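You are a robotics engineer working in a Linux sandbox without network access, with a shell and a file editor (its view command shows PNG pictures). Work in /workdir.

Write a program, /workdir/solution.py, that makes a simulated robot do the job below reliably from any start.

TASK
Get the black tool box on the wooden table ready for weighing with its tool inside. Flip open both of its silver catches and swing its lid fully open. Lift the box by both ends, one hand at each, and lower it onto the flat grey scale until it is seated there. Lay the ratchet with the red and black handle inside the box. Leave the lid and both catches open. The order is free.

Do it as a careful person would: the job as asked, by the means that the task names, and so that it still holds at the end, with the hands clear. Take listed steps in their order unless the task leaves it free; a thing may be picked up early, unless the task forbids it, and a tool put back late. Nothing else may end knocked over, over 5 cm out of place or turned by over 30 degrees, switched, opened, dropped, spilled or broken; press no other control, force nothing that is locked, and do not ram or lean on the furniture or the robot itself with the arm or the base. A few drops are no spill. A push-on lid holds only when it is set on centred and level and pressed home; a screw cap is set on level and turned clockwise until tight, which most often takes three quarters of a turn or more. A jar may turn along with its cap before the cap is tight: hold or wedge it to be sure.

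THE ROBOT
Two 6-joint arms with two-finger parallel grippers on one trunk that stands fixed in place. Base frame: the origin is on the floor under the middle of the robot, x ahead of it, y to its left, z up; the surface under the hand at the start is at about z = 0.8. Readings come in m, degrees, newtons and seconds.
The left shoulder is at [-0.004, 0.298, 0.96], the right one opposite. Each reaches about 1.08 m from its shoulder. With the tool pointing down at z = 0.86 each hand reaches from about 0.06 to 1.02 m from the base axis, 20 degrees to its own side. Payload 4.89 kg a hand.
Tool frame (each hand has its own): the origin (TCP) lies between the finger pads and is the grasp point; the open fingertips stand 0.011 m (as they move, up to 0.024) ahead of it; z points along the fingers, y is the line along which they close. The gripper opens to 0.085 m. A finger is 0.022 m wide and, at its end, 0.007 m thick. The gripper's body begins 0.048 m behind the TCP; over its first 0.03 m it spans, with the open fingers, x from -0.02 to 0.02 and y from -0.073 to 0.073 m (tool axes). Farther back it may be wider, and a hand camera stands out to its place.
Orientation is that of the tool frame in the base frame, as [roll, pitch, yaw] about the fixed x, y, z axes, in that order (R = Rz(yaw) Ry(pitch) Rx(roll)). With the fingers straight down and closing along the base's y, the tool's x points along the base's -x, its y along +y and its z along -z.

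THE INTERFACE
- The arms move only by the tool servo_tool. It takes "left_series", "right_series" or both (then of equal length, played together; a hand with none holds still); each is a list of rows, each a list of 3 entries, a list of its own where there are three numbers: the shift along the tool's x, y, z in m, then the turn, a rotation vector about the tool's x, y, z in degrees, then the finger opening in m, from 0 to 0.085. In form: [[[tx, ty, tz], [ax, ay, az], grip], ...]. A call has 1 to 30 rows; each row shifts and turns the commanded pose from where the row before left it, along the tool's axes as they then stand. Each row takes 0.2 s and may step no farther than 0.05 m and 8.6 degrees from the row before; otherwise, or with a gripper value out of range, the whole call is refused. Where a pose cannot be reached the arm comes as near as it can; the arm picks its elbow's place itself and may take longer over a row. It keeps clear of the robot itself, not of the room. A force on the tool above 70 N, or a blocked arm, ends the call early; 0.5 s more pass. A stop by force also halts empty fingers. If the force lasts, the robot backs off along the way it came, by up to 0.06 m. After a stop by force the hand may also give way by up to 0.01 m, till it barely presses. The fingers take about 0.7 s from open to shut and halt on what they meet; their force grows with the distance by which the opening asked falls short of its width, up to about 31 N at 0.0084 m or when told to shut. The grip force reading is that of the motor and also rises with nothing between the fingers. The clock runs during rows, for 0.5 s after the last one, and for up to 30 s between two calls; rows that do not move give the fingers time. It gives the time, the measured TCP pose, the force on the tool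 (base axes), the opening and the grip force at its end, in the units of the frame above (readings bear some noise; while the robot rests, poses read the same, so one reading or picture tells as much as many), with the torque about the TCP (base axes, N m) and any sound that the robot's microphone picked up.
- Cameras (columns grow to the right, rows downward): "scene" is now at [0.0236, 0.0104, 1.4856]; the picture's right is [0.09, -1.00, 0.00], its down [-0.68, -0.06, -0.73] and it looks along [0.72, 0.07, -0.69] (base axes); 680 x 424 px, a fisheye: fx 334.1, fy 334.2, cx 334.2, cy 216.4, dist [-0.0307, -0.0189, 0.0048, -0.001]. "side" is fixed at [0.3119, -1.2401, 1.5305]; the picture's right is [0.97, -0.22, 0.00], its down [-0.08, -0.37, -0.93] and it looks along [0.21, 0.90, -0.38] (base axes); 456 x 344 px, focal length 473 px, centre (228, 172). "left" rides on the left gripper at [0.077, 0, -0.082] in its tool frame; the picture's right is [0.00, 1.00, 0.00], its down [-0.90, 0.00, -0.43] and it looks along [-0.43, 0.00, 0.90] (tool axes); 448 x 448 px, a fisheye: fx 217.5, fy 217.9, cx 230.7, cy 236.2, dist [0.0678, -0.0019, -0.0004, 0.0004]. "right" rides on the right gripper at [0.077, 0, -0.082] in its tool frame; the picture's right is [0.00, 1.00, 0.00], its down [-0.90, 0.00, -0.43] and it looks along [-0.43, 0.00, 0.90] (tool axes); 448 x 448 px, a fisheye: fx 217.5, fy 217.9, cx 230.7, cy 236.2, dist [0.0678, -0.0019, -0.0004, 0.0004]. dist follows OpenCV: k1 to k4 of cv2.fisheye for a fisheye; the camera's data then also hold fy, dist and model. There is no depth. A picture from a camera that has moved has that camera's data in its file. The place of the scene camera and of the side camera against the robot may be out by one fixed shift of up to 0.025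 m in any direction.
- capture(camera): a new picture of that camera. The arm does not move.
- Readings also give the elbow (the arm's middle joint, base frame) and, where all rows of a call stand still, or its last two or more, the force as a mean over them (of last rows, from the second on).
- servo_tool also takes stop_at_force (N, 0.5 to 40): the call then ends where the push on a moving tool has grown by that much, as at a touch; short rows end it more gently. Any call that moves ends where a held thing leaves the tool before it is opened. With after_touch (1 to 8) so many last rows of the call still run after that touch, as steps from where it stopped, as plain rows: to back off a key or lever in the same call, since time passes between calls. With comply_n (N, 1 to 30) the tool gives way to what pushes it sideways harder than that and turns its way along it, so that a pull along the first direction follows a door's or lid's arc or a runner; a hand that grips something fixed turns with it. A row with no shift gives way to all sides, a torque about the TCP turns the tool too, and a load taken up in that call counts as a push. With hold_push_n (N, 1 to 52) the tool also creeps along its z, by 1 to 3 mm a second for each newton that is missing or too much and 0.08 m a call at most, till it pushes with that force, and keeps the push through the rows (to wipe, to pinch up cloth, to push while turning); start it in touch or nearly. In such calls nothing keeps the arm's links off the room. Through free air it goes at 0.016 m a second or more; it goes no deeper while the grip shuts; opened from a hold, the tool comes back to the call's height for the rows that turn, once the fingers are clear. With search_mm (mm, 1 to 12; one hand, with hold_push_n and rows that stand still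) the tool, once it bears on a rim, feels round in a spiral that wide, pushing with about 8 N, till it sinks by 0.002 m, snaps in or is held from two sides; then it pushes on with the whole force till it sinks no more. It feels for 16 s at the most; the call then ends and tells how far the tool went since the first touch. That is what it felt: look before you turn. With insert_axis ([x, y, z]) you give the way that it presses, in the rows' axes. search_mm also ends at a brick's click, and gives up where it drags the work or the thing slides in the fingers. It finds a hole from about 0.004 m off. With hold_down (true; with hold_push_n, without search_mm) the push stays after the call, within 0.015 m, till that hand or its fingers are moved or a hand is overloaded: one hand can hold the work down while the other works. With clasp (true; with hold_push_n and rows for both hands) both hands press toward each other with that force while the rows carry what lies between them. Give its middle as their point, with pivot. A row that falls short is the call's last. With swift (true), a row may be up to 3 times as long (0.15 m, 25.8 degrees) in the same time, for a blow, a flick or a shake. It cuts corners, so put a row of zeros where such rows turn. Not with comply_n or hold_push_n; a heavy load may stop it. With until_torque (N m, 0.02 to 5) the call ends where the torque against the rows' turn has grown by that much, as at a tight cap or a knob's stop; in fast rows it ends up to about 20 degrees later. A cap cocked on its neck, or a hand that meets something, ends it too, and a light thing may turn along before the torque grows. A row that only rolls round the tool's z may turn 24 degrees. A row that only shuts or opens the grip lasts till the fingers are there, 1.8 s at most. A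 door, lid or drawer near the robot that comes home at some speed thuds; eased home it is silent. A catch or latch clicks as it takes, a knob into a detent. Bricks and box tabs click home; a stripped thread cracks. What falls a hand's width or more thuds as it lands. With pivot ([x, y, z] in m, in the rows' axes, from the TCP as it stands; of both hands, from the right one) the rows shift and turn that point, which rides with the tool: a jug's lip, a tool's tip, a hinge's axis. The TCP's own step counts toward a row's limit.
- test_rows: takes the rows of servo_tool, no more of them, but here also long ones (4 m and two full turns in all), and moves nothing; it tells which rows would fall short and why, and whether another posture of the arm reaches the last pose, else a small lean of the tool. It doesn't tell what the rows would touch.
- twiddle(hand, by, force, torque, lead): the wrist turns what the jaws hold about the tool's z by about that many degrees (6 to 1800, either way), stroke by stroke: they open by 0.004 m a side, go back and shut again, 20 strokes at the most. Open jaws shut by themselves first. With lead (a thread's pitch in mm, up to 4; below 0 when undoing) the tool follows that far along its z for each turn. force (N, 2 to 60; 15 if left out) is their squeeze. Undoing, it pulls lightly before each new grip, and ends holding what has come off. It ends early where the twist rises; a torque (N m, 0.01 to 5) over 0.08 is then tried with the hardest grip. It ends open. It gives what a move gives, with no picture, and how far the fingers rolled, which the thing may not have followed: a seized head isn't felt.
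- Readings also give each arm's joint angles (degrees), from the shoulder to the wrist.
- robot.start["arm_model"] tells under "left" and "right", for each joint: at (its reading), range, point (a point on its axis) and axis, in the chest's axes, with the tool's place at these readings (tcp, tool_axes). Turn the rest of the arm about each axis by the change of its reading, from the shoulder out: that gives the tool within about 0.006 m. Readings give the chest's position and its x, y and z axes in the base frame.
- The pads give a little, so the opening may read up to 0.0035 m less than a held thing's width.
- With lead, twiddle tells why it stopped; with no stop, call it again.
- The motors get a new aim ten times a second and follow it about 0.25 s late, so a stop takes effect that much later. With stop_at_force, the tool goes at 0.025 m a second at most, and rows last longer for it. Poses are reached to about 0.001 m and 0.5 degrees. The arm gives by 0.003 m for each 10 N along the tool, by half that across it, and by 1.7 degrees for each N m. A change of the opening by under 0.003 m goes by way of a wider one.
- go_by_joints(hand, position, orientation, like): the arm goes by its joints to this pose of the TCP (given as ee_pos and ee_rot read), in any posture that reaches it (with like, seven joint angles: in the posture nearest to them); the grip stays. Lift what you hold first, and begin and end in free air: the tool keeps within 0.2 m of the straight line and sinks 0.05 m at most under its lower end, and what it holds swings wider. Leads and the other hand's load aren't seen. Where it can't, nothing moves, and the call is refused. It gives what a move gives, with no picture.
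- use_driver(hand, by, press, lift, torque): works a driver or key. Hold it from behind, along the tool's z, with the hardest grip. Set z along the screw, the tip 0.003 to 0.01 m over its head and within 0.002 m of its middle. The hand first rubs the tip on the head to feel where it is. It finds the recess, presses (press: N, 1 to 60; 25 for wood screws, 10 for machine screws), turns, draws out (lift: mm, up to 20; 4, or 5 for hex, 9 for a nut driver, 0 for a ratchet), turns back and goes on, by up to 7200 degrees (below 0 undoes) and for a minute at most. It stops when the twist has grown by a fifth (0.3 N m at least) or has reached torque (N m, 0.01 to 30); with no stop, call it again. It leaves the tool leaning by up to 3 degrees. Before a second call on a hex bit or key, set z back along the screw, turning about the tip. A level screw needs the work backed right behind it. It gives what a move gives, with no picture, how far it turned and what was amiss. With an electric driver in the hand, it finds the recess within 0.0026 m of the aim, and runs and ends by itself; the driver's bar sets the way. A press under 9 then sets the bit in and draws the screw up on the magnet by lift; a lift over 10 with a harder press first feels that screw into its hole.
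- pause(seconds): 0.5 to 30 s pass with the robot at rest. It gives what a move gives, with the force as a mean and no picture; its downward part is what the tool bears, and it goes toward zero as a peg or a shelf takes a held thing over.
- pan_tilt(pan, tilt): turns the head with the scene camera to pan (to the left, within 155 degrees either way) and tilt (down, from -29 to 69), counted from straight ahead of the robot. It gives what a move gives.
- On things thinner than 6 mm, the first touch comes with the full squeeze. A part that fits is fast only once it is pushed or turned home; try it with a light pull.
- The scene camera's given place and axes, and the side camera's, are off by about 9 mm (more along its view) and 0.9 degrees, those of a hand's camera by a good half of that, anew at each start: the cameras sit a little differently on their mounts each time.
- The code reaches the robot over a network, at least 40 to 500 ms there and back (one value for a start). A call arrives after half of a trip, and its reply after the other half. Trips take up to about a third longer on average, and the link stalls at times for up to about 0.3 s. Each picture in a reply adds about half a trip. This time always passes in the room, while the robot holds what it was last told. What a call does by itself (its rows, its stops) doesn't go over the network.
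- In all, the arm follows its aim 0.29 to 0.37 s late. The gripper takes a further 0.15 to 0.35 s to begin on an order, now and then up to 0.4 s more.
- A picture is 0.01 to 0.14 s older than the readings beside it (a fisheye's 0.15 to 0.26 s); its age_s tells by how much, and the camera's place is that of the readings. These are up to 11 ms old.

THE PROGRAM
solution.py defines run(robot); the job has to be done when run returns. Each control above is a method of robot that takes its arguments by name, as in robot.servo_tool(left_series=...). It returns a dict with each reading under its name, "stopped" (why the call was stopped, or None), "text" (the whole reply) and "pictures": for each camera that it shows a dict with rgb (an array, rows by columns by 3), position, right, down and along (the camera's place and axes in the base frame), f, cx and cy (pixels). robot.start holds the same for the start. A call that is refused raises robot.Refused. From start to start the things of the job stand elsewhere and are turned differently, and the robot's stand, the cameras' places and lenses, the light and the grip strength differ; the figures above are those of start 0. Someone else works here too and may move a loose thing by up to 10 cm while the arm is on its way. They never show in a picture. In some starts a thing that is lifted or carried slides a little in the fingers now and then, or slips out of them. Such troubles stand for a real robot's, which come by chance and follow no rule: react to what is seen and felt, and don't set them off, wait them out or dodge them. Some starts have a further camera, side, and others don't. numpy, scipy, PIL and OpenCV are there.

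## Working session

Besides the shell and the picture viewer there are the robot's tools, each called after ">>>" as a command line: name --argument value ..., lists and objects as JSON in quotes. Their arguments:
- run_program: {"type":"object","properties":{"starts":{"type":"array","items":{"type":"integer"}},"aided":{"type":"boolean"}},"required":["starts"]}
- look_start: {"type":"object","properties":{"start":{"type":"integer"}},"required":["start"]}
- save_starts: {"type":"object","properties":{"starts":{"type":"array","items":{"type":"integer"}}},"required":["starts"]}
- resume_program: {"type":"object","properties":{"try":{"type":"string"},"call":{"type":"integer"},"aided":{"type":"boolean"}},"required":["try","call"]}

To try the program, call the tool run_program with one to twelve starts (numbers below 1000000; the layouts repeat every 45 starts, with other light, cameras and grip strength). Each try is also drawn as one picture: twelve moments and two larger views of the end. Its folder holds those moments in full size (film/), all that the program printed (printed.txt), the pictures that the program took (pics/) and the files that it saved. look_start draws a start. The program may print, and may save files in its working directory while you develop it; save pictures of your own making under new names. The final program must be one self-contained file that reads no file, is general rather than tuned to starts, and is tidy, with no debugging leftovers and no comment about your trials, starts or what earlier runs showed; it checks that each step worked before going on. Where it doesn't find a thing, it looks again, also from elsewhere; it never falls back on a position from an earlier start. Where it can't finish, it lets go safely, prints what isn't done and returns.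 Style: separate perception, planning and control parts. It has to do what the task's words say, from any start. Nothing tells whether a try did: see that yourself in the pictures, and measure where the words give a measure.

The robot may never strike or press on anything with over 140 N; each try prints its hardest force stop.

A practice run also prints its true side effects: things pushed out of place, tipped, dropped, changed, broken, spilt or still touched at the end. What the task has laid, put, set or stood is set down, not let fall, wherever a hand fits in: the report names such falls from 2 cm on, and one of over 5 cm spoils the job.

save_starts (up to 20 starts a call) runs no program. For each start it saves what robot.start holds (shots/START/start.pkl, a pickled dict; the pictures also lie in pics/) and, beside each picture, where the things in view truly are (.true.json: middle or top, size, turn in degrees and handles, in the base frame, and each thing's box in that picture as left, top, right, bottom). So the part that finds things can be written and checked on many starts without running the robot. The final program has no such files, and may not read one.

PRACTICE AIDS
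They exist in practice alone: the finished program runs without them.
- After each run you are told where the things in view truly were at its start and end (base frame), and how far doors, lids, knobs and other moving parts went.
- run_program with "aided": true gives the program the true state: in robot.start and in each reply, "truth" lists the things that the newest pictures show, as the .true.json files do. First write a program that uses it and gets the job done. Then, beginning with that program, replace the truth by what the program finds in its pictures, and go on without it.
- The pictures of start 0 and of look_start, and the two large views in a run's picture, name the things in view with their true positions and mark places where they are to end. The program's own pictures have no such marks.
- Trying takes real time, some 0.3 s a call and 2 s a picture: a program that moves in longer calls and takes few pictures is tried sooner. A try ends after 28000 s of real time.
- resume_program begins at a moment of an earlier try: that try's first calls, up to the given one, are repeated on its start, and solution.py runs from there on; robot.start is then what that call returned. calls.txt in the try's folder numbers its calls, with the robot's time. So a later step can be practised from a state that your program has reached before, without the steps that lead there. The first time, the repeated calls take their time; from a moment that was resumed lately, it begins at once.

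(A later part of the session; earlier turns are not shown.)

```bash
cd /workdir && sed -n 330,800p src/p1_perception.py
```

```text
    tangents = unit(ahead - middle)
    normals = tangents[:, ::-1] * (1, -1)
    normals *= -np.sign(((within - middle) * normals).sum(1, keepdims=True))
    zoom = view.focal[0] / np.linalg.norm(points - eye, axis=1)
    window = np.clip(reach * zoom, 2.0, 30.0)[:, None]
    offsets = np.arange(-34.0, 34.1, 0.5)
    scan = middle[:, None] + offsets[:, None] * normals[:, None]
    colours = np.mean([view.sample(view.rgb, scan + s * tangents[:, None]) for s in (-1.5, 0, 1.5)], 0)
    classes, clear = view.sample(view.classes, scan), view.sample(view.open, scan) > 0.99
    own = classes[..., WOOD] if thing == "table" else classes[..., DARK] + classes[..., GREY]
    own = np.where(outline[:, None], own, classes[..., BRIGHTNESS] / 0.6)
    slope = np.linalg.norm(colours[:, 9:-7] - colours[:, 7:-9], axis=-1)
    strength = slope * ramp(own[:, 3:-13] - own[:, 13:-3], 0.3, 0.7) * clear[:, 3:-13] * clear[:, 13:-3]
    strength *= ramp(np.abs(offsets[8:-8]) / window, 1.0, 0.8) * (1 - 0.015 * np.abs(offsets[8:-8]))
    around = np.clip(strength.argmax(1)[:, None] + np.arange(-2, 3), 0, slope.shape[1] - 1)
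    weights = np.take_along_axis(slope, around, 1) ** 2 + 1e-9
    offset = (offsets[8:-8][around] * weights).sum(1) / weights.sum(1)
    good = strength.max(1, initial=0) > 5
    by_wood = classes[:, np.abs(offsets) < 4, WOOD].max(1, initial=0) > 0.5
    return Edges(view, thing, points[good], normals[good], (middle + offset[:, None] * normals)[good],
                 np.hypot(1.3, 0.002 * zoom[good]), (good | by_wood).sum())


class Tracker:
    """Poses of the table and the box and the cameras' mounting errors, estimated together.

    Each picture's edges update one Gaussian estimate, so views from different
    hand poses calibrate the cameras as the job goes on.
    """

    SLOTS = {"table": slice(0, 3), "box": slice(3, 6),
             "scene": slice(6, 12), "left": slice(12, 18), "right": slice(18, 24)}
    UNKNOWN = (0.03, 0.03, 5.0)
    MOUNTS = {"scene": [0.014] * 3 + [0.8] * 3, "left": [0.004] * 3 + [0.45] * 3, "right": [0.004] * 3 + [0.45] * 3}

    def __init__(self):
        self.state = np.zeros(24)
        self.covariance = np.diag(np.concatenate([self.UNKNOWN, self.UNKNOWN, *self.MOUNTS.values()]) ** 2)

    def copy(self):
        twin = Tracker()
        twin.state, twin.covariance = self.state.copy(), self.covariance.copy()
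        return twin

    def loosen(self, name, spread):
        slot = self.SLOTS[name]
        self.covariance[slot, slot] += np.diag(np.square(spread))

    def put(self, thing, frame):
        self.state[self.SLOTS[thing]] = (*frame[:2, 3], yaw_of(frame))
        self.loosen(thing, self.UNKNOWN)

    def frame(self, thing, z=TABLE_Z, state=None):
        return flat_pose(*(self.state if state is None else state)[self.SLOTS[thing]], z)

    def eye(self, view, state=None):
        error = (self.state if state is None else state)[self.SLOTS[view.camera]]
        return view.stated @ pose(error[:3], Rotation.from_rotvec(error[3:], degrees=True).as_matrix())

    def box_spread(self):
        """How far off the ends of the box may be."""
        variances = np.diag(self.covariance)[self.SLOTS["box"]]
        return np.sqrt(variances[:2].max() + variances[2] * np.radians(BOX_HALF[1]) ** 2)

    def _misses(self, edges, z, state):
        frame = self.frame(edges.thing, z if edges.thing == "box" else TABLE_Z, state)
        pixels = edges.view.pixels(apply(frame, edges.points), self.eye(edges.view, state))
        return ((pixels - edges.pixels) * edges.normals).sum(1)

    def _all_edges(self, views, world, z, reach):
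        top = slab(TABLE_HALF, (-0.03, 0.0))
        parts = [] if world.box is None else [BODY, LID.placed(swung(world.lid))] if world.lid else [SHUT_BOX]
        box = self.frame("box", z)
        hiding = [part.placed(box) for part in parts]
        for view in views:
            view.eye = self.eye(view)
            yield find_edges(view, "table", self.frame("table"), [top], hiding, reach)
            if parts:
                yield find_edges(view, "box", box, parts, hiding, reach)

    def update(self, views, world, reaches):
        """Fits the edges in the views; gives how many of the box's were met, and their share."""
        z = TABLE_Z if world.box is None else world.box[2, 3]
        prior, firmness = self.state.copy(), np.linalg.inv(self.covariance)
        for reach in reaches:
            found = list(self._all_edges(views, world, z, reach))
            slopes = [self._slopes(edges, z) for edges in found]
            misses = np.concatenate([self._misses(edges, z, self.state) for edges in found])
            slopes, spread = np.concatenate(slopes), np.concatenate([edges.spread for edges in found])
            step = np.zeros_like(prior)
            for tolerance in np.geomspace(max(reach * 200, 1.0), max(reach * 60, 0.7), 5):
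                weights = 1 / (1 + ((misses + slopes @ step) / tolerance) ** 2) / spread ** 2
                information = firmness + slopes.T @ (weights[:, None] * slopes)
                step = np.linalg.solve(information, firmness @ (prior - self.state) - slopes.T @ (weights * misses))
            self.state = self.state + step
        self.covariance = np.linalg.inv(information)
        for view in views:
            view.eye = self.eye(view)
        boxes = [edges for edges in found if edges.thing == "box"]
        met = sum((np.abs(self._misses(edges, z, self.state)) < edges.spread).sum() for edges in boxes)
        return met, met / max(1, sum(edges.sought for edges in boxes))

    def _slopes(self, edges, z):
        slopes = np.zeros((len(edges.points), len(self.state)))
        misses = self._misses(edges, z, self.state)
        for index in np.r_[self.SLOTS[edges.thing], self.SLOTS[edges.view.camera]]:
            nudged = self.state.copy()
            nudged[index] += 1e-4
            slopes[:, index] = (self._misses(edges, z, nudged) - misses) / 1e-4
        return slopes


class Eyes:
    """Takes pictures and keeps the world's poses up to date with them."""

    def __init__(self, robot, world):
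        self.robot, self.world = robot, world
        self.tracker = Tracker()
        self.woods = dict.fromkeys(CAMERAS, USUAL_WOOD)

    def views(self, cameras, bulk, pictures=None):
        out = []
        for camera in cameras:
            picture = (pictures or self.robot.capture(camera=camera)["pictures"])[camera]
            view = View(camera, picture, bulk, self.woods[camera])
            view.eye, self.woods[camera] = self.tracker.eye(view), view.wood
            out.append(view)
        return out

    def head_turned(self):
        self.tracker.loosen("scene", [0.005] * 3 + [0.1] * 3)

    def box_touched(self):
        self.tracker.loosen("box", (0.002, 0.002, 0.5))

    def box_carried(self, goal):
        self.tracker.put("box", goal)
        self._adopt(self.tracker, goal[2, 3])

    def _adopt(self, tracker, z=None, views=()):
        world, self.tracker = self.world, tracker
        world.table = tracker.frame("table")
        if z is not None:
            box = tracker.frame("box", z)
            if world.ratchet_inside:
                world.ratchet = box @ inverse(world.box) @ world.ratchet
            world.box = box
        for view in views:
            view.eye = tracker.eye(view)

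    def search_table(self, views):
        table = find_table(views)
        if table is None:
            return False
        self.tracker.put("table", table)
        self.tracker.update(views, World(), (0.07, 0.04, 0.02, 0.01))
        self._adopt(self.tracker)
        return True

    def search_box(self, views):
        """Finds the box anywhere on the table, and whether its lid is open."""
        world, best = self.world, (50, None, None)
        lids = (0.0, LID_OPEN) if len(world.open_catches) == 2 else (0.0,)
        guesses = box_guesses(views, world.table, BOX_RIM if world.lid else BOX_TOP)
        if world.box is not None:
            guesses = [facing_like(guess, world.box) for guess in guesses] + [world.box]
        for guess, lid in itertools.product(guesses, lids):
            seated = world.scale is not None and not stays_off(guess, SCALE, world.scale, 0.0)
            trial = replace(world, box=raised(guess, TABLE_Z + seated * SCALE_TOP), lid=lid)
            tracker = self.tracker.copy()
            tracker.put("box", guess)
            met, share = tracker.update(views, trial, (0.04, 0.025, 0.012, 0.006))
            if share > 0.4 and met > best[0]:
                best = met, tracker, trial
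        if best[1] is None:
            return False
        world.lid = best[2].lid
        self._adopt(best[1], best[2].box[2, 3], views)
        return True

    def follow_box(self, views):
        """Refines the box's pose; tells whether the box is about where it was."""
        free = self.tracker.copy()
        free.loosen("box", (0.01, 0.01, 2.0))
        met, share = free.update(views, self.world, (0.025, 0.012, 0.006))
        if met < 15 or share < 0.4:
            return False
        distance, turn = apart(free.frame("box"), self.tracker.frame("box"))
        if distance + 0.002 * turn < 0.003 + 2 * self.tracker.box_spread():
            free = self.tracker.copy()
            free.update(views, self.world, (0.02, 0.01, 0.006, 0.004))
        self._adopt(free, self.world.box[2, 3], views)
        return True

    def tell_front(self, views):
        """Turns the box's frame so that the handle is at its front; tells whether that is clear."""
        turned = self.world.box @ pose(turn=about(Z, 180))
        lead = handle_evidence(views, self.world.box) - handle_evidence(views, turned)
        if lead < 0:
            self.tracker.state[Tracker.SLOTS["box"]][2] += 180
            self._adopt(self.tracker, self.world.box[2, 3])
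        return abs(lead) > 0.3

    def _hiding(self, box=None):
        return [block.placed(self.world.box if box is None else box) for block in self.world.box_blocks()]

    def search_scale(self, views, box=None):
        """Finds the scale; one that is partly hidden keeps its pose unless wood shows in its place."""
        world = self.world
        hiding = [Block(block.frame, block.half + 0.01) for block in self._hiding(box)]
        if world.scale is not None:
            chart = Chart(views, world.scale[:3, 3], TABLE_Z + SCALE_TOP, 0.15, 0.004, hiding)
            top = patch(np.subtract(SCALE_HALF, 0.012), (12, 16))
            seen, bare = (chart.mean(values, world.scale, top) for values in (chart.seen, chart.classes[:, WOOD]))
            if seen < 0.85 and bare < 0.05:
                return True
        scale = find_scale(views, world.table, hiding, world.scale)
        if scale is not None:
            world.scale = scale
        return scale is not None

    def search_ratchet(self, views, near=None):
        """Finds the ratchet on the table, on the scale or in the open box."""
        world, hiding = self.world, self._hiding()
        within = slab(BOX_HALF, (-1.0, 1.0)).placed(world.box)
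        middle, reach = (world.table[:3, 3], 0.8) if near is None else (near[:3, 3], 0.24)

        def outside(points):
            return on_table(world.table, points, -0.03) & (within.distance(points) > 0)

        rating, found = find_ratchet(views, middle, reach, TABLE_Z, outside, hiding)
        if rating > 0.3 and SCALE.placed(world.scale).distance(apply(found, (RATCHET_GRIP, 0.0, 0.009))) < 0:
            rating, found = find_ratchet(views, found[:3, 3], 0.24, TABLE_Z + SCALE_TOP, outside, hiding)
        fits = [(rating, found, False)]
        if world.lid:
            fits.append((*find_ratchet(views, world.box[:3, 3], 0.24, world.box[2, 3] + BOX_WALL,
                                       lambda at: within.distance(at) < 0, hiding), True))
        rating, found, inside = max(fits, key=lambda fit: fit[0])
        if rating > 0.3:
            world.ratchet, world.ratchet_inside = found, inside
        return rating > 0.3

    def chart_bare_wood(self, views):
        chart = Chart(views, self.world.table[:3, 3], TABLE_Z, 0.85, 0.01, self._hiding())
        beneath = slab(np.add(BOX_HALF, 0.035), (-1, 1)).placed(self.world.box).distance(chart.points) < 0
        earlier = False if self.world.bare is None else self.world.bare(chart.points)
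        wood = np.where(chart.seen, chart.classes[:, WOOD] > 0.4, earlier)
        bare = (wood | beneath) & on_table(self.world.table, chart.points)
        self.world.bare = lambda points: bare[chart.cells(points)]
```

```bash
cd /workdir && sed -n 1,330p src/p2_planning.py
```

```text
# =============================================================================
# Planning
# =============================================================================

HEAD = [Block.spanning((-0.14, 0.0), (-0.04, 0.04), (0.8, 1.5)),
        Block.spanning((-0.12, 0.09), (-0.11, 0.11), (1.41, 1.6))]
DOWN = aimed(-Z, -X)
HOVER = 0.205                   # height of the fingertips over the table between steps
CARRY_HEIGHT = 0.047            # of the box's floor over the table
CATCH_PIVOT = np.array([0.0, 0.12, 0.091])
CATCH_STOP = 0.088              # height of the open catch's thumb tab
BAR_OPENING = 0.03
WALL_OPENING = 0.045
RATCHET_OPENING = 0.032
LOOKING_OPENING = 0.048         # lets the hand's camera see the ratchet between the fingers
CLASP_GAP = 0.003               # between fingertips and box where a clasp begins
CAMERA_PLACE = np.array([0.077, 0.0, -0.082])
CAMERA_AIM = unit([-0.22, 0.0, 0.97])  # toward the part of the picture that the fingers leave free
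JOINT_WEIGHTS = np.array([2.0, 2.0, 1.5, 1.0, 1.0, 0.7])


@dataclass
class Ways:
    """Many ways to do one thing: tool poses (way, step, 4, 4), and what speaks against each."""
    tools: np.ndarray
    costs: np.ndarray
    opening: float


@dataclass
class Choice:
    """One hand's way, in the frame of the thing that it works on."""
    cost: float = np.inf
    hand: str = None
    tools: np.ndarray = None
    goal: np.ndarray = None


@dataclass
class Carry:
    """Each hand's hovering, ready and holding pose on the box."""
    cost: float = np.inf
    holds: dict = None
    slides: bool = False


def cheapest(options, default):
    return min(options, key=lambda option: option.cost, default=default)


def combinations(*values):
    return np.array(list(itertools.product(*values)), float).T


def leaning(lean, sway, roll):
    """Fingers down, rolled, swayed toward +y and then leant toward +x."""
    return about(Y, -lean) @ about(X, sway) @ about(Z, roll) @ DOWN


def held_at(point, turn, on_tool):
    """Tool poses that bring a point of the tool to the given points."""
    return pose(point - turn @ np.asarray(on_tool, float), turn)


def catch_ways(side):
    """Shut fingers push the thumb tab outward round its pivot, then down onto its stop."""
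    lean, sway, roll = combinations((-10, 0, 12, 25, 40), np.arange(-45, 46, 15), (0, 180))
    turn, tip = leaning(lean, sway, roll), (0.0, 0.0, fingertip(0.0))

    def extent(way):
        return np.abs(way @ turn[:, :, :2].transpose(1, 0, 2).reshape(3, -1)).reshape(-1, 2) @ (0.011, 0.007)

    depth = -0.1205 - extent(X) + 0.035 * np.tan(np.radians(np.minimum(lean, 0)))
    steps = []
    for angle in (0, 20, 40, 60):
        swing = about(X, -side * angle)
        touch = CATCH_PIVOT * (1, side, 1) + swing @ (0.0, side * 0.011, 0.046)
        inner = -side * swing[:, 1]
        steps.append(held_at(touch + extent(inner)[:, None] * inner + depth[:, None] * X, turn, tip))
    start = shifted(steps[0], -side * (0.016 + 0.015 * np.sin(np.radians(np.maximum(-side * sway, 0))))[:, None] * Y)
    pressed = shifted(steps[-1], (0.0, side * 0.002, -0.017))
    hover = shifted(start, (HOVER - 0.137) * Z)
    tools = np.stack([hover, start, *steps, pressed, shifted(pressed, (-0.005, 0.0, HOVER - CATCH_STOP))], 1)
    return Ways(tools, (np.where(lean < 0, 4, 1) * lean / 45) ** 2 + (sway / 50) ** 2, 0.0)


def lid_ways(release):
    """The fingers pinch the lid's bar, which rolls between them up to the angle of release.

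    Gives the ways and the lid's angle at each of their steps.
    """
    first, last, sway, roll = combinations((5, 20, 35, 50, 65), np.arange(-45, 76, 15),
                                           np.arange(-45, 46, 15), (90, 270))
    angles = np.linspace(0, release, 15)
    lean = first[:, None] + (last - first)[:, None] * angles / release
    arc = held_at(apply(swung(angles), LID_BAR), leaning(lean, sway[:, None], roll[:, None]), (0.0, 0.0, 0.007))
    before, after = backed(arc[:, :1], 0.04), backed(arc[:, -1:], 0.04)
    tools = np.concatenate([raised(before, HOVER + 0.022), before, arc, after, shifted(after, 0.04 * Z)], 1)
    costs = ((first - 35) / 60) ** 2 + ((first - last - 30) / 120) ** 2 + (sway / 50) ** 2
    return Ways(tools, costs + (LID_OPEN - release) / 12, BAR_OPENING), np.r_[0, 0, angles, LID_OPEN, LID_OPEN]


def pinch_ways(end, balance):
    """One finger inside an end wall and one outside, at the box's point of balance."""
    lean, sway, roll = combinations(np.arange(-20, 51, 10), (0, 10, -10, 20, -20), (0, 180))
    hold = held_at((balance, end * (BOX_HALF[1] - BOX_WALL / 2), 0.099), leaning(lean, sway, roll), (0.0, 0.0, 0.005))
    hold = shifted(hold, np.maximum(0.0003 * np.abs(sway), 0.0007 * (lean - 35))[:, None] * Z)
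    tools = np.stack([raised(hold, HOVER + 0.022), hold, hold], 1)
    return Ways(tools, (lean / 55) ** 2 + (sway / 16) ** 2, WALL_OPENING)


def clasp_ways(heading, y=0.0):
    """Both open fingertips lean against the face that looks toward this heading.

    On a long face, y tells where along it; there the hand stays higher, over the catch.
    """
    into, along = combinations((0, 10, 18, 28, 45), np.arange(-60, 61, 15))
    facing = about(Z, heading)
    turn, outward = facing @ about(X, along) @ about(Y, into) @ aimed(-Z, X), facing[:, 0]
    height = np.interp(into, (0, 10, 28), (0.135, 0.128, 0.115) if y else (0.135, 0.11, 0.095))
    touch = outward * (np.abs(outward[:2]) @ BOX_HALF) + y * Y + height[:, None] * Z
    hold = held_at(touch + CLASP_GAP * outward, turn, (-0.011, 0.0, fingertip(FULL_OPENING)))
    ready = shifted(hold, 0.009 * outward)
    tools = np.stack([raised(shifted(ready, 0.012 * outward), HOVER + 0.05), ready, hold], 1)
    return Ways(tools, ((into - 24) / (40 if y else 28)) ** 2 + (along / 60) ** 2, FULL_OPENING)


def fitting(ways, parts):
    """Those of the ways to hold the box that meet no part of it on the way down."""
    hover, ready, hold = ways.tools.swapaxes(0, 1)
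    path = [shifted(ready, share * (hover - ready)[:, :3, 3]) for share in np.linspace(0, 1, 15)]
    spheres = hand_spheres(ways.opening)
    centres = apply(np.array([*path, hold]), spheres[:, :3])
    clear = np.all([part.distance(centres) > spheres[:, 3] + spheres[:, 4] for part in parts], (0, 1, 3))
    return Ways(ways.tools[clear], ways.costs[clear], ways.opening)


def ratchet_ways():
    """The fingers close on the shaft, their tips just clear of what it lies on."""
    lean, roll = combinations((0, 15, -15, 30, -30), (0, 180))
    height = 0.004 + 0.008 * np.abs(np.sin(np.radians(lean)))
    hold = held_at(RATCHET_GRIP * X + height[:, None] * Z, leaning(lean, 0 * lean, roll), (0.0, 0.0, fingertip(0.012)))
    hold = shifted(hold, 0.008 * np.tan(np.radians(lean))[:, None] * X)
    return Ways(np.stack([raised(hold, HOVER + 0.022), hold], 1), (lean / 25) ** 2, RATCHET_OPENING)


def ratchet_beds():
    """Places for the ratchet on the box's floor, and what speaks against each."""
    x, y, yaw = combinations((0.0, 0.015), (-0.06, -0.03, 0.0, 0.03, 0.06), np.arange(0, 360, 15))
    beds = flat_pose(x, y, yaw, BOX_WALL) @ pose(-RATCHET_GRIP * X)
    corners = apply(beds, patch(RATCHET_HALF, (2, 2)))
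    fits = (np.abs(corners[..., :2]) < np.subtract(BOX_HALF, 0.02)).all((1, 2))
    return beds[fits], (0.3 * np.cos(np.radians(yaw)) ** 2 + (y / 0.15) ** 2)[fits]


def ratchet_spheres(hold):
    """Spheres round the ratchet, in the frame of the tool that holds it."""
    centres = apply(inverse(hold), np.linspace(-0.086, 0.086, 7)[:, None] * X + 0.016 * Z)
    return np.column_stack([centres, np.full(7, 0.016), np.full(7, 0.004)])


def seats(world):
    """Poses of the box on the scale, and what speaks against each; it is to spare the tare button."""
    yaws = np.arange(0, 360, 7.5)
    centred = world.scale @ flat_pose(0.0, 0.0, yaws, SCALE_TOP)
    button = apply(inverse(centred), apply(world.scale, TARE))[:, 0]
    aside = -np.sign(button) * (BOX_HALF[0] + TARE_RADIUS + 0.003 - np.abs(button))
    spared = (aside > -0.026) & (aside < 0.018)
    off_centre = centred @ pose(aside[:, None] * X)
    frames = np.concatenate([off_centre[spared], centred @ pose(-0.006 * X)])
    return frames, np.concatenate([0.3 * (aside[spared] / 0.025) ** 2, np.full(len(yaws), 12.0)])


def route(start, goal, slides):
    """The box's way: straight over the table, or up, across while it turns, and down."""
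    if slides:
        return filled([start, goal], 0.04, 10.0)
    ends = [raised(frame, TABLE_Z + CARRY_HEIGHT) for frame in (start, goal)]
    return np.concatenate([start[None], filled(ends, 0.08, 15.0), goal[None]])


@functools.cache
def hold_kinds(lid, open_catches, balance):
    if lid:
        kinds = [([pinch_ways(end, balance) for end in (1, -1)], 1.0, False)]
    else:
        kinds = [([clasp_ways(90), clasp_ways(270)], 1.6, False)]
        kinds += [([clasp_ways(0, y), clasp_ways(180, y)], 6.0, True) for y in (0.124, -0.124)]
    parts = World(lid=lid, open_catches=open_catches).box_blocks()
    return [([fitting(ways, parts) for ways in pair][::order], cost, slides)
            for pair, cost, slides in kinds for order in (1, -1)]


def holds_for(world, may_slide):
    """Ways to hold the box as (ways of the left and the right hand, cost, whether it only slides).

    It is lifted by its two ends alone. Clasped across one end, it is just slid on the table.
    """
    kinds = hold_kinds(world.lid, world.open_catches, round(balance_of(world), 3))
    return [kind for kind in kinds if not kind[2] or may_slide and is_on_table(world.box)]


def is_on_table(box):
    return box[2, 3] < TABLE_Z + SCALE_TOP / 2


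def has_room(world, frames):
    """For poses of the box on the table, whether only bare wood lies under it."""
    room = world.bare(apply(frames, patch(np.add(BOX_HALF, 0.012), (7, 13)))).all(-1)
    room[room] = stays_off(frames[room], SCALE, world.scale, 0.02)
    if not world.ratchet_inside:
        room[room] = stays_off(frames[room], RATCHET, world.ratchet, 0.02)
    return room


def thinned(tools):
    """Just so many of a dense run of poses that each step fits one row."""
    kept = [tools[0]]
    for previous, tool in itertools.pairwise(tools):
        if steps_between(kept[-1], tool, ROW_LENGTH, ROW_TURN) > 1:
            kept.append(previous)
    return np.array(kept + [tools[-1]])


def gap_between(one, other):
    """The least gap between two sets of spheres, each given as centres and radii."""
    (centres, radii), (others, other_radii) = one[:2], other[:2]
    squares = ((centres ** 2).sum(-1)[..., :, None] + (others ** 2).sum(-1)[..., None, :]
               - 2 * centres @ np.swapaxes(others, -1, -2))
    return (np.sqrt(np.maximum(squares, 0)) - radii[:, None] - other_radii).min((-1, -2))


def strain(ease):
    """What speaks against a pose: nothing at an ease of 1, and everything below 0."""
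    return np.where(ease < 0, np.inf, 1.5 * (1 - np.clip(ease, 0, 1)) ** 2)


@dataclass
class Room:
    """What an arm has to keep clear of. Riding blocks are given in frames of their own."""
    blocks: list
    riding: list = ()
    frames: np.ndarray = None
    other_arm: tuple = None
    floor: float = TABLE_Z
    load: np.ndarray = None     # spheres in the tool's frame
    table: np.ndarray = None    # a load stays above it


class Planner:
    """Chooses how each step is done, by reach and by clearance."""

    def __init__(self, arms):
        self.arms = arms
        self.parks = {hand: pose((0.3, 0.27 * arm.side, 1.26), DOWN) for hand, arm in arms.items()}
        self.parked = {hand: arm.spheres(self.parks[hand], FULL_OPENING) for hand, arm in arms.items()}
        self.catch_ways = {side: catch_ways(side) for side in (1, -1)}
        self.lid_ways = [lid_ways(release) for release in (LID_OPEN - 1.5, 95.0, 86.0)]
        self.ratchet_ways, self.beds = ratchet_ways(), ratchet_beds()
        self.mishaps = []

    @staticmethod
    def other(hand):
        return HANDS[hand == "left"]

    @staticmethod
    def surroundings(world, without=()):
        box = [] if "box" in without or world.box is None else [block.placed(world.box) for block in world.box_blocks(without)]
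        return HEAD + world.fence_blocks() + world.loose_blocks(without) + box

    def reach_ease(self, hand, tools):
        return self.arms[hand].joints(tools)[1] / 0.02

    def ease(self, hand, tools, opening, room, angles=None, extra=0.0):
        """For each pose: 1 or more where it is comfortable, 0 where it is just possible."""
        centres, radii, wanted = self.arms[hand].spheres(tools, opening, angles)
        links = len(Arm.LINK_RADII)
        if room.load is not None:
            centres = np.concatenate([centres, apply(tools, room.load[:, :3])], -2)
            radii, wanted = np.append(radii, room.load[:, 3]), np.append(wanted, room.load[:, 4])
        moving = centres[..., 3:, :]
        gaps = np.full(moving.shape[:-1], np.inf)
        for block in room.blocks:
            gaps = np.minimum(gaps, block.distance(moving))
        local = apply(inverse(room.frames), moving) if room.riding else None
        for block in room.riding:
            gaps = np.minimum(gaps, block.distance(local))
        floors = np.where(np.arange(3, len(radii)) < links, TABLE_Z, room.floor)
        gaps = np.minimum(gaps - np.asarray(extra)[..., None], moving[..., 2] - floors)
        ease = ((gaps - radii[3:] - wanted[3:]) / (2 * wanted[3:])).min(-1)
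        arms = gap_between((centres[..., links - 3:, :], radii[links - 3:]), (centres[..., :7, :], radii[:7]))
        if room.other_arm is not None:
            arms = np.minimum(arms, gap_between((centres, radii), room.other_arm))
        return np.minimum(ease, (arms - 0.025) / 0.04)

    def doubts(self, hand, tools):
        """What speaks against ways that pass a pose at which this hand has failed before."""
        misses = [inverse(tool) @ tools for own, tool in self.mishaps if own == hand]
        return sum(0.5 * ((np.linalg.norm(miss[..., :3, 3], axis=-1) < 0.07)
                          & (np.trace(miss, axis1=-2, axis2=-1) > 3.98)).any(1) for miss in misses)

    def ranked(self, hand, tools, costs, opening, room, count=1):
        """The best few (cost, index) among ways given in the base frame."""
        bounds = costs + strain(self.reach_ease(hand, tools).min(1)) + self.doubts(hand, tools)
        order = np.argsort(bounds)[:np.isfinite(bounds).sum()]
        found = []
        for start in range(0, len(order), 12):
            some = order[start:start + 12]
            if len(found) >= count and found[count - 1][0] <= bounds[some[0]]:
                break
            totals = bounds[some] + strain(self.ease(hand, tools[some], opening, room).min(1))
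            found = sorted(found + [pair for pair in zip(totals, some) if np.isfinite(pair[0])])
        return found[:count]

    def choose(self, ways, frame, room, hands=HANDS):
        return cheapest([Choice(cost, hand, ways.tools[index]) for hand in hands
                         for cost, index in self.ranked(hand, frame @ ways.tools, ways.costs, ways.opening,
                                                        replace(room, other_arm=self.parked[self.other(hand)]))],
                        Choice())

    def catch(self, world, side):
        return self.choose(self.catch_ways[side], world.box, Room(self.surroundings(world, [f"catch{side:+d}"])))

    def lid(self, world):
        blocks, best = self.surroundings(world, ["lid", "handle"]), Choice()
        for ways, angles in self.lid_ways:
            if ways.costs.min() < best.cost:
                best = cheapest([best, self.choose(ways, world.box, Room(blocks, [LID], world.box @ swung(angles)))], None)
```

```bash
cd /workdir && sed -n 330,640p src/p2_planning.py
```

```text
                best = cheapest([best, self.choose(ways, world.box, Room(blocks, [LID], world.box @ swung(angles)))], None)
        return best

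    def opening_cost(self, world):
        catches = sum(self.catch(world, side).cost for side in {1, -1} - world.open_catches)
        return catches + (self.lid(replace(world, open_catches=frozenset((1, -1)))).cost if np.isfinite(catches) else 0)

    def lay(self, world, hand, hold):
        """Where in the box this hand can lay the ratchet that it holds so."""
        beds, costs = self.beds
        down = beds @ hold
        tools = np.stack([shifted(down, (BOX_RIM + 0.035) * Z), down, raised(down, HOVER + 0.022)], 1)
        room = Room(self.surroundings(world, ["ratchet", "floor"]), other_arm=self.parked[self.other(hand)])
        return cheapest([Choice(cost, hand, tools[index], beds[index])
                         for cost, index in self.ranked(hand, world.box @ tools, costs, RATCHET_OPENING, room)], Choice())

    def ratchet(self, world):
        """How to take the ratchet so that the same hold also lays it in the box."""
        ways, best = self.ratchet_ways, Choice()
        for hand in HANDS:
            room = Room(self.surroundings(world, ["ratchet", "floor"]), other_arm=self.parked[self.other(hand)])
            for cost, index in self.ranked(hand, world.ratchet @ ways.tools, ways.costs, ways.opening, room, 10):
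                if cost < best.cost:
                    laying = self.lay(world, hand, ways.tools[index, 1])
                    best = cheapest([best, Choice(cost + laying.cost, hand, ways.tools[index], laying.goal)], None)
        return best

    def lookout(self, world, hand, target, earlier=()):
        """A pose from which the hand's camera looks down on the target, turned unlike earlier ones."""
        heading, tilt, roll, distance = combinations(np.arange(0, 360, 30), (5, 20, 35, 50), np.arange(0, 360, 30), (0.34, 0.42))
        turn = about(Z, heading) @ leaning(tilt, 0 * tilt, roll - heading)
        tools = pose(target - (turn @ CAMERA_PLACE) - distance[:, None] * (turn @ CAMERA_AIM), turn)
        costs = (tilt / 35) ** 2 + distance + (self.arms[hand].joints(tools)[0][:, 5] / 250) ** 2
        for tool in earlier:
            costs += 1.5 * (1 + turn[:, :, 0] @ tool[:3, 0])
        costs[tools[:, 2, 3] < TABLE_Z + HOVER + 0.04] = np.inf
        blocks = [Block(block.frame, block.half + 0.015) for block in self.surroundings(world)]
        found = self.ranked(hand, tools[:, None], costs, FULL_OPENING, Room(blocks, other_arm=self.parked[self.other(hand)]))
        return tools[found[0][1]] if found else None

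    def travel(self, hand, start, goal, opening, room):
        """Tool poses through free air, joint by joint and by way of up to two more poses."""
        arm = self.arms[hand]
        lifted = [shifted(end, rise * Z + pull * unit((arm.shoulder - end[:3, 3]) * (1, 1, 0)))
                  for end in (start, goal) for rise, pull in ((0.07, 0), (0.16, 0), (0.07, 0.1), (0.16, 0.2))]
        high = pose(lattice((0.3, 0.45, 0.6), arm.side * np.array((-0.05, 0.12, 0.29)), 1.28), DOWN)
        nodes, slack = arm.joints(np.concatenate([[start, goal], lifted, high]))
        nodes[-len(high):, 5] = nodes[:2, 5].mean()
        nodes = np.concatenate([nodes[:2], nodes[2:][slack[2:] > 0]])
        centres, radii, wanted = arm.spheres(np.stack([start, goal]), opening)
        lowest = (centres[..., 2] - radii - 3 * wanted)[:, len(Arm.LINK_RADII):].min()
        room = replace(room, floor=min(room.floor, lowest - 0.02))
        least = min(0.0, self.ease(hand, np.stack([start, goal]), opening, room).min() - 0.2)

        def leg(first, second):
            count = int(np.abs(nodes[second] - nodes[first]).max() / 2.5) + 2
            return np.linspace(nodes[first], nodes[second], count)

        @functools.cache
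        def is_free(first, second, width):
            tools = arm.tool_pose(leg(first, second))
            if width and room.load is not None and not on_table(room.table, tools[:, :3, 3]).all():
                return False
            from_ends = np.linalg.norm(tools[:, None, :3, 3] - [start[:3, 3], goal[:3, 3]], axis=-1).min(1)
            extra = np.clip(0.3 * (from_ends - 0.02), 0, width)
            return self.ease(hand, tools, opening, room, leg(first, second), extra).min() >= least

        chains = [(0, *vias, 1) for count in range(3) for vias in itertools.permutations(range(2, len(nodes)), count)]
        chains.sort(key=lambda chain: np.linalg.norm(np.diff(nodes[list(chain)], axis=0) * JOINT_WEIGHTS, axis=1).sum())
        for width, chain in itertools.product((0.035, 0.012, 0.0), chains):
            if all(is_free(*pair, width) for pair in itertools.pairwise(chain)):
                return thinned(arm.tool_pose(np.concatenate([leg(*pair) for pair in itertools.pairwise(chain)])))
        return None

    def box_is_clear(self, world, frames):
        """For poses of the box, whether it stays off the fence and the robot's trunk."""
        parts = [BODY, LID.placed(swung(world.lid)), catch_block(1, True), catch_block(-1, True)]
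        points = apply(frames, np.concatenate([part.surface_points(0.1) for part in parts]))
        clear = points[..., 0].min(-1) > 0.08
        for block in HEAD + world.fence_blocks():
            clear &= block.distance(points).min(-1) > 0.015
        for arm in self.arms.values():
            clear &= np.linalg.norm((points - arm.shoulder)[..., :2], axis=-1).min(-1) > 0.1
        return clear

    def carry(self, world, goal):
        """How both hands take the box to the goal: pinching its end walls, or clasping it while it is shut."""
        best = Carry()
        for pair, base, slides in holds_for(world, may_slide=is_on_table(goal)):
            way = route(world.box, goal, slides)
            if base >= best.cost or not self.box_is_clear(world, way[1:]).all():
                continue
            if slides and not has_room(world, way[1:]).all():
                continue
            frames, steps = np.concatenate([way[:1], way, way[-1:]]), [0] + [2] * len(way) + [0]
            room = Room(self.surroundings(world, ["box", "ratchet"]), world.box_blocks(), frames)
            tools = [frames @ ways.tools[:, steps] for ways in pair]
            ranks = [self.ranked(hand, own, ways.costs, ways.opening, room, 6)
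                     for hand, own, ways in zip(HANDS, tools, pair)]
            for picks in itertools.product(*ranks):
                cost = base + picks[0][0] + picks[1][0]
                if cost < best.cost:
                    bulk = [self.arms[hand].spheres(own[index], ways.opening)
                            for hand, own, ways, (_, index) in zip(HANDS, tools, pair, picks)]
                    holds = {hand: ways.tools[index] for hand, ways, (_, index) in zip(HANDS, pair, picks)}
                    cost += strain((gap_between(*bulk).min() - 0.02) / 0.04)
                    best = cheapest([best, Carry(cost, holds, slides)], None)
        return best


@dataclass
class Step:
    kind: str                   # "open", "ratchet" or "carry"
    goal: np.ndarray = None     # of a carry onto the scale: in the scale's frame
    onto_scale: bool = False


@dataclass
class Plan:
    cost: float = np.inf
    steps: list = ()


class Strategy:
    """Finds the order of the steps, and a first stop for a box that stands awkwardly.

    The box passes three phases: shut, open, and open with the ratchet in it.
    Its poses are numbered: where it stands, the stops, then the seats on the
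    scale. All plans are rated by hopeful costs; the steps of the best one are
    planned in full, which corrects their costs, till a good plan holds up.
    """

    def __init__(self, planner, world, with_stops):
        self.planner, self.world = planner, world
        self.phase = 2 if world.ratchet_inside else 1 if world.lid else 0
        stops, stop_costs = self._stops() if with_stops else (np.zeros((0, 4, 4)), [])
        seat_frames, seat_costs = seats(world)
        self.frames = np.concatenate([world.box[None], stops, seat_frames])
        self.places = 1 + len(stops)
        self.seat_costs = np.concatenate([np.zeros(self.places), seat_costs])
        self.first = np.concatenate([[0.0], stop_costs])
        self.work = [self._opening_costs(), 0.3 * (np.arange(len(self.frames)) >= self.places)]
        covered = np.where(stays_off(seat_frames, RATCHET, world.ratchet, 0.02), 0.0, np.inf)
        pinches = self._carry_costs(self._world_at(0, 2), self.frames[:self.places], seat_frames) + seat_costs
        clasps = pinches if self.phase else self._carry_costs(world, self.frames[:self.places], seat_frames) + seat_costs
        self.carries = [clasps + covered + 2.5, pinches + covered, pinches]
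        self.checked = set()

    def _stops(self):
        """Poses on the table that the box may be taken to, and the hopeful costs of that."""
        world = self.world
        grid = itertools.product(np.arange(0.36, 1.0, 0.05), np.arange(-0.9, 0.5, 0.05), np.arange(0, 360, 15))
        frames = flat_pose(*np.array(list(grid)).T)
        frames = frames[has_room(world, frames)]
        costs = self._carry_costs(world, world.box[None], frames, may_slide=True)[0]
        return frames[np.isfinite(costs)], costs[np.isfinite(costs)]

    def _world_at(self, node, phase):
        world = replace(self.world, box=self.frames[node])
        if phase > 0:
            world = world.opened()
        if phase > 1:
            inside = inverse(self.world.box) @ world.ratchet if world.ratchet_inside else pose(-RATCHET_GRIP * X)
            world = replace(world, ratchet_inside=True, ratchet=world.box @ inside)
        return world

    def _hold_costs(self, hand, ways, world, frames):
        """Half of the cost of each way to hold the box, at each of these poses."""
        tools = frames[:, None] @ ways.tools[:, 2]
        costs = ways.costs / 2 + strain(self.planner.reach_ease(hand, tools))
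        nodes, picks = np.nonzero(np.isfinite(costs))
        for some in np.array_split(np.arange(len(nodes)), len(nodes) // 2000 + 1):
            room = Room(HEAD + world.fence_blocks(), [LID.placed(swung(world.lid))], frames[nodes[some]])
            ease = self.planner.ease(hand, tools[nodes[some], picks[some]], ways.opening, room)
            costs[nodes[some], picks[some]] += strain(ease)
        return costs

    def _carry_costs(self, world, starts, goals, may_slide=False):
        """Hopeful costs of taking the box from each start to each goal, judged by the two poses alone."""
        best = np.full((len(starts), len(goals)), np.inf)
        clear = self.planner.box_is_clear(world, goals)
        turns = wrapped(yaw_of(goals) - yaw_of(starts)[:, None])
        shifts = (goals - starts[:, None])[..., :3, 3] * (1, 1, 0)
        swept = clear & np.all([has_room(world, shifted(starts[:, None] @ pose(turn=about(Z, share * turns)), share * shifts))
                                for share in (0.25, 0.5, 0.75)], 0) if may_slide else None
        for pair, base, slides in holds_for(world, may_slide):
            total = np.where(swept if slides else clear, base, np.inf) + np.zeros_like(best)
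            for hand, ways in zip(HANDS, pair):
                rows, columns = (np.flatnonzero(np.isfinite(total).any(axis)) for axis in (1, 0))
                takes = self._hold_costs(hand, ways, world, starts[rows])
                usable = np.isfinite(takes).any(0)
                leaves = self._hold_costs(hand, Ways(ways.tools[usable], ways.costs[usable], ways.opening), world, goals[columns])
                total[np.ix_(rows, columns)] += (takes[:, None, usable] + leaves).min(-1, initial=np.inf)
            best = np.minimum(best, total)
        return best + (turns / 120) ** 2 + np.linalg.norm(shifts, axis=-1)

    def _reach_costs(self, ways, steps, stride=1):
        tools = self.frames[:, None, None] @ ways.tools[::stride][:, steps]
        return np.min([(ways.costs[::stride] + strain(self.planner.reach_ease(hand, tools).min(-1))).min(1)
                       for hand in HANDS], 0)

    def _opening_costs(self):
        if self.phase > 0:
            return np.zeros(len(self.frames))
        costs = np.min([self._reach_costs(ways, [2, -3], 7) for ways, _ in self.planner.lid_ways[::2]], 0)
        for side in {1, -1} - self.world.open_catches:
            costs += self._reach_costs(self.planner.catch_ways[side], [-2])
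        costs[0] = 0.0
        return costs

    def _cheapest_plan(self):
        """Its cost and its steps as (phase, pose, goal); only a carry has a goal."""
        totals, count = np.full((3, *self.carries[0].shape), np.inf), self.places
        for phase in range(self.phase, 3):
            before = self.first + sum(costs[:count] for costs in self.work[self.phase:phase])
            totals[phase] = before[:, None] + self.carries[phase] + sum(costs[count:] for costs in self.work[phase:])
        phase, place, seat = np.unravel_index(totals.argmin(), totals.shape)
        return totals.min(), ([(self.phase, 0, place)] * bool(place)
                              + [(earlier, place, None) for earlier in range(self.phase, phase)]
                              + [(phase, place, count + seat)]
                              + [(later, count + seat, None) for later in range(phase, 2)])

    def _near(self, node):
        offsets = inverse(self.frames[node]) @ self.frames
        return (np.linalg.norm(offsets[:, :2, 3], axis=1) < 0.08) & (np.abs(yaw_of(offsets)) < 16)

    def _check(self, phase, node, goal):
        """Plans one step in full, and corrects its cost and that of the steps like it."""
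        planner, world, count = self.planner, self._world_at(node, phase), self.places
        if goal is None:
            costs, entry, similar = self.work[phase], node, self._near(node)
            cost = planner.ratchet(world).cost if phase else planner.opening_cost(world)
        else:
            cost = planner.carry(world, self.frames[goal]).cost + self.seat_costs[goal]
            if goal < count:
                costs, entry, similar = self.first, goal, self._near(goal)[:count]
            else:
                costs, entry = self.carries[phase], (node, goal - count)
                similar = self._near(node)[:count, None] & self._near(goal)[count:]
        rise = max(cost - costs[entry], 0.0)
        costs[similar] += min(rise, 1.0) / 2
        costs[entry] += rise - min(rise, 1.0) / 2
        self.checked.add((phase, node, goal))
        return np.isfinite(cost)

    def _step(self, phase, goal):
        if goal is None:
            return Step("ratchet" if phase else "open")
        if goal >= self.places:
            return Step("carry", inverse(self.world.scale) @ self.frames[goal], True)
        return Step("carry", self.frames[goal])

    def search(self):
        """The best plan that holds up; one without steps if there is none."""
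        for _ in range(400):
            cost, plan = self._cheapest_plan()
            unchecked = [entry for entry in reversed(plan) if entry not in self.checked]
            if not np.isfinite(cost):
                break
            if not unchecked:
                return Plan(cost, [self._step(phase, goal) for phase, _, goal in plan])
            all(self._check(*entry) for entry in unchecked)
        return Plan()


def steps_in_place(planner, world):
    """What can be done with the box standing where it is, and whether that is all but the carry."""
    steps = [] if world.lid else [Step("open")]
    if steps and not np.isfinite(planner.opening_cost(world)):
        return [], False
    if world.ratchet_inside:
        return steps, True
    reached = planner.ratchet(world.opened()).hand is not None
    return steps + [Step("ratchet")] * reached, reached


def plan_steps(planner, world):
    """The steps that finish the job, or else those that can be done at least.

    Where the direct way is poor, a stop on the table is tried: first for the shut box, then for the open one.
    """
    in_place, complete = steps_in_place(planner, world)
    if complete and world.on_scale:
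        return in_place
    plan = Strategy(planner, world, with_stops=False).search()
    if plan.cost > 5.6:
        plan = cheapest([plan, Strategy(planner, world, with_stops=True).search()], None)
    if plan.cost > 7 and in_place and not world.lid:
        rest = Strategy(planner, world.opened(), with_stops=True).search()
        plan = cheapest([plan, Plan(planner.opening_cost(world) + rest.cost, [Step("open"), *rest.steps])], None)
    return list(plan.steps) or in_place


def balance_of(world):
    """x of the centre of mass of the open box and what lies in it."""
    if not world.ratchet_inside:
        return OPEN_BALANCE
    ratchet = apply(inverse(world.box) @ world.ratchet, RATCHET_GRIP * X)
    return np.average([OPEN_BALANCE, ratchet[0]], weights=[BOX_WEIGHT, RATCHET_WEIGHT])
```

```bash
cd /workdir && cat src/p3_control.py
```

```text
# =============================================================================
# Control
# =============================================================================

class Hands:
    """Moves the arms along given poses and reads what they feel."""

    def __init__(self, robot, arms):
        self.robot, self.arms, self.reading = robot, arms, robot.start
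        self.aims = {hand: self.tool(hand) for hand in HANDS}
        self.openings = {hand: min(self.width(hand), FULL_OPENING) for hand in HANDS}
        self.unloaded = {hand: np.zeros(6) for hand in HANDS}

    def tool(self, hand):
        return tool_of(self.reading, hand)

    def width(self, hand):
        return self.reading[hand + "_width"]

    def wrench(self, hand):
        """Force and torque on the tool, counted from the last taring."""
        force = self.reading.get(hand + "_mean force", self.reading[hand + "_contact_force"])
        return np.concatenate([force, self.reading[hand + "_wrist_torque"]]) - self.unloaded[hand]

    def load(self, hand):
        return -self.wrench(hand)[2]

    def spheres(self, hand):
        return self.arms[hand].spheres(self.tool(hand), min(self.width(hand), FULL_OPENING))

    def bulk(self):
        """Centres and radii of spheres that fill both arms."""
        return [np.concatenate(column) for column in zip(*(self.spheres(hand)[:2] for hand in HANDS))]

    def _row(self, hand, start, end):
        step = inverse(start) @ end
        turn = Rotation.from_matrix(step[:3, :3]).as_rotvec(degrees=True)
        return [step[:3, 3].tolist(), turn.tolist(), float(self.openings[hand])]

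    def move(self, paths, step=ROW_LENGTH, turn=ROW_TURN, rest=0, touch=None):
        """Plays the hands' waypoints together; gives why the move stopped short, if it did.

        With touch (N), the move ends where the tool meets that much force.
        """
        paths = {hand: [self.aims[hand], *path] for hand, path in paths.items()}
        poses = {hand: path[:1] for hand, path in paths.items()}
        for legs in zip(*(itertools.pairwise(path) for path in paths.values())):
            count = max(steps_between(*leg, step, turn) for leg in legs)
            for hand, leg in zip(paths, legs):
                poses[hand].extend(between(*leg, np.arange(1, count + 1) / count))
        poses = {hand: own + own[-1:] * rest for hand, own in poses.items()}
        rows = {hand: [self._row(hand, *leg) for leg in itertools.pairwise(own)] for hand, own in poses.items()}
        options = {} if touch is None else {"stop_at_force": touch}
        total = len(next(iter(rows.values())))
        for chunk in np.array_split(np.arange(total), -(-total // 30)):
            series = {hand + "_series": own[chunk[0]:chunk[-1] + 1] for hand, own in rows.items()}
            self.reading = self.robot.servo_tool(**series, **options)
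            if self.reading["stopped"]:
                self.aims.update({hand: self.tool(hand) for hand in paths})
                return self.reading["stopped"]
            self.aims.update({hand: own[chunk[-1] + 1] for hand, own in poses.items()})
        return None

    def go(self, paths, **how):
        """A move that is to run to its end."""
        stopped = self.move(paths, **how)
        if stopped:
            raise Setback(f"a move was stopped: {stopped}")

    def approach(self, paths):
        """A slow move close to things, which is to touch nothing."""
        self.go(paths, step=0.02, rest=3, touch=7)
        self.tare(*paths)

    def grip(self, opening, *hands):
        self.openings.update(dict.fromkeys(hands, opening))
        self.move({hand: [] for hand in hands}, rest=1)

    def tare(self, *hands):
        """For hands at rest in free air: takes their poses and forces as the new zero."""
        for hand in hands:
            self.unloaded[hand] = self.unloaded[hand] + self.wrench(hand)
            self.aims[hand] = self.tool(hand)

    def turn_head(self, target):
        pan = np.degrees(np.arctan2(target[1], target[0]))
        tilt = np.degrees(np.arctan2(1.49 - target[2], np.hypot(*target[:2])))
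        self.reading = self.robot.pan_tilt(pan=float(pan), tilt=float(np.clip(tilt, 20, 62)))


class Skills:
    """The contact moves of one hand. Each starts and ends hovering, and raises Setback if it fails."""

    def __init__(self, hands):
        self.hands = hands

    def flip_catch(self, hand, tools):
        hands = self.hands
        hover, start, *arc, pressed, above = tools
        hands.approach({hand: [hover, start]})
        hands.go({hand: [start, *arc]}, step=0.005, touch=7)
        met = hands.move({hand: [pressed, shifted(pressed, -0.014 * Z)]}, step=0.002, touch=3.5)
        short = hands.tool(hand)[2, 3] - pressed[2, 3]
        hands.go({hand: [shifted(hands.aims[hand], above[:3, 3] - pressed[:3, 3])]}, step=0.025)
        if not met or abs(short) > 0.011:
            raise Setback("the catch's stop was not felt")

    def open_lid(self, hand, tools):
        hands = self.hands
        hover, before, hold, *arc, after, above = tools
        hands.approach({hand: [hover, before, hold]})
        hands.go({hand: [hold]})
        hands.grip(0.0, hand)
        if not 0.005 < hands.width(hand) < 0.016:
            raise Setback("the lid's bar is not between the fingers")
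        hands.go({hand: between(hold, arc[0], [0.4])}, step=0.004, rest=4)
        if hands.load(hand) > 8.5:
            hands.go({hand: [hold]}, step=0.004)
            raise Stuck("the lid does not lift")
        hands.go({hand: arc}, step=0.015, turn=4.0, rest=2)
        held = hands.width(hand) > 0.005
        hands.grip(BAR_OPENING, hand)
        hands.go({hand: [after, above]}, step=0.01, rest=2)
        if not held:
            raise Setback("the lid's bar left the fingers")

    def pick(self, hand, hold):
        hands = self.hands
        hands.grip(RATCHET_OPENING, hand)
        hands.approach({hand: [hold]})
        hands.grip(0.0, hand)
        hands.go({hand: [shifted(hold, 0.015 * Z)]}, step=0.005, rest=4)
        if not self.holds_ratchet(hand):
            raise Setback("the ratchet was not taken up")
        hands.go({hand: [shifted(hold, 0.05 * Z)]}, step=0.012)

    def holds_ratchet(self, hand):
        return 0.004 < self.hands.width(hand) < 0.03 and self.hands.load(hand) > 1.0

    def lay(self, hand, tools):
        hands = self.hands
        hover, down, above = tools
        hands.go({hand: [hover]}, step=0.02)
        if not self.set_down(hand, down):
            raise Setback("the ratchet met something above the box's floor")
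        hands.grip(RATCHET_OPENING, hand)
        hands.go({hand: [shifted(hands.aims[hand], 0.04 * Z), above]}, step=0.02, rest=3)

    def set_down(self, hand, down):
        """Lowers the held ratchet till it lies flat at about this tool pose; tells whether it does."""
        hands = self.hands
        for _ in range(4):
            hands.move({hand: [shifted(down, -0.008 * Z)]}, step=0.005, touch=4)
            if hands.tool(hand)[2, 3] < down[2, 3] + 0.008:
                return True
            self._swing_flat(hand, down)
        return False

    def _swing_flat(self, hand, down):
        """A ratchet that hangs aslant stands on one end: feels for that end and swings down about it."""
        hands = self.hands
        hands.move({hand: [shifted(hands.aims[hand], -0.002 * Z)]}, rest=4)
        force, torque = np.split(hands.wrench(hand), 2)
        support, height = force[2] + RATCHET_WEIGHT, hands.tool(hand)[2, 3] - down[2, 3]
        if support < 4:
            return
        along = np.cross(down[:3, 1], Z)
        foot = -(torque @ down[:3, 1] + (height + 0.015) * force @ along) / support
        length = np.clip(np.hypot(foot, height), 0.05, 0.14)
        angles = np.linspace(np.arcsin(min(height / length, 1.0)), 0.1, 8)[:, None]
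        arc = shifted(down, length * (np.sign(foot) * (1 - np.cos(angles)) * along + np.sin(angles) * Z))
        over = [shifted(tool, 0.01 * Z) for tool in (hands.aims[hand], arc[0])]
        hands.move({hand: [*over, *arc]}, step=0.005, touch=12)


class Porter:
    """Holds the box with both hands: pinching its end walls, or clasping it while it is shut."""

    CLASP_FORCE = 36.0

    def __init__(self, hands, box, holds, pinch):
        self.hands, self.box, self.holds, self.pinch = hands, box, holds, pinch
        self.aims = {hand: tools[-1] for hand, tools in holds.items()}
        self.inward = {hand: -outward_of(aim) for hand, aim in self.aims.items()}

    def _goals(self):
        return {hand: [self.box @ aim] for hand, aim in self.aims.items()}

    def _pushes(self):
        return {hand: -self.hands.wrench(hand)[:3] @ self.box[:3, :3] @ self.inward[hand] for hand in HANDS}

    def _advance(self, distances):
        self.aims = {hand: shifted(aim, distances[hand] * self.inward[hand]) for hand, aim in self.aims.items()}

    def _correct_clasp(self):
        self._advance({hand: np.clip((self.CLASP_FORCE - push) / 3000, -0.002, 0.005)
                       for hand, push in self._pushes().items()})

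    def take(self):
        hands = self.hands
        hands.approach({hand: self.box @ tools[:2] for hand, tools in self.holds.items()})
        if self.pinch:
            hands.go(self._goals())
            hands.grip(0.0, *HANDS)
            if not all(0.002 < hands.width(hand) < 0.022 for hand in HANDS):
                raise Setback("an end wall is not between the fingers")
            return
        self._advance(dict.fromkeys(HANDS, CLASP_GAP + 0.002))
        for _ in range(8):
            hands.go(self._goals(), step=0.004, rest=4)
            if min(self._pushes().values()) > self.CLASP_FORCE - 5:
                return
            self._correct_clasp()
        raise Setback("the box gives no hold to the clasp")

    def shift(self, box, step=0.012):
        """Moves the box to this pose; tells whether the move ran to its end."""
        start, self.box = self.box, box
        way = between(start, box, np.linspace(0, 1, steps_between(start, box, 1.0, 4.0) + 1)[1:])
        stopped = self.hands.move({hand: way @ aim for hand, aim in self.aims.items()}, step=step, turn=4.0, rest=4)
        if not self.pinch:
            self._correct_clasp()
        return not stopped

    def bears(self):
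        loads = [self.hands.load(hand) for hand in HANDS]
        return min(loads) > 0.2 * BOX_WEIGHT and sum(loads) > 0.82 * BOX_WEIGHT

    def clasps(self):
        """Whether both hands press on the box, and nothing but the table's friction against it."""
        resistance = sum(self.hands.wrench(hand)[:2] for hand in HANDS)
        return min(self._pushes().values()) > 0.3 * self.CLASP_FORCE and np.linalg.norm(resistance) < 1.4 * BOX_WEIGHT

    def lower(self):
        """Lowers each hand till its end of the box bears on something; gives the ends' heights."""
        hands = self.hands
        for _ in range(25):
            drops = {hand: np.clip((hands.load(hand) - 0.5) / 3000, 0, 0.004) for hand in HANDS}
            if max(drops.values()) < 0.0005:
                break
            hands.move({hand: [shifted(hands.aims[hand], -drop * Z)] for hand, drop in drops.items()}, rest=3)
        return np.array([hands.tool(hand)[2, 3] - aim[2, 3] for hand, aim in self.aims.items()])

    def leave(self):
        hands = self.hands
        if self.pinch:
            hands.grip(WALL_OPENING, *HANDS)
        boxes = {hand: hands.aims[hand] @ inverse(self.aims[hand]) for hand in HANDS}
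        hands.move({hand: [boxes[hand] @ self.holds[hand][1]] for hand in HANDS}, step=0.005)
        hands.go({hand: [boxes[hand] @ self.holds[hand][0]] for hand in HANDS}, step=0.02, rest=3)


def outward_of(hold):
    """The normal of the face that a hold in the box frame lies at."""
    axis = np.argmax(np.abs(hold[:2, 3]) / BOX_HALF)
    return np.sign(hold[axis, 3]) * np.eye(3)[axis]
```

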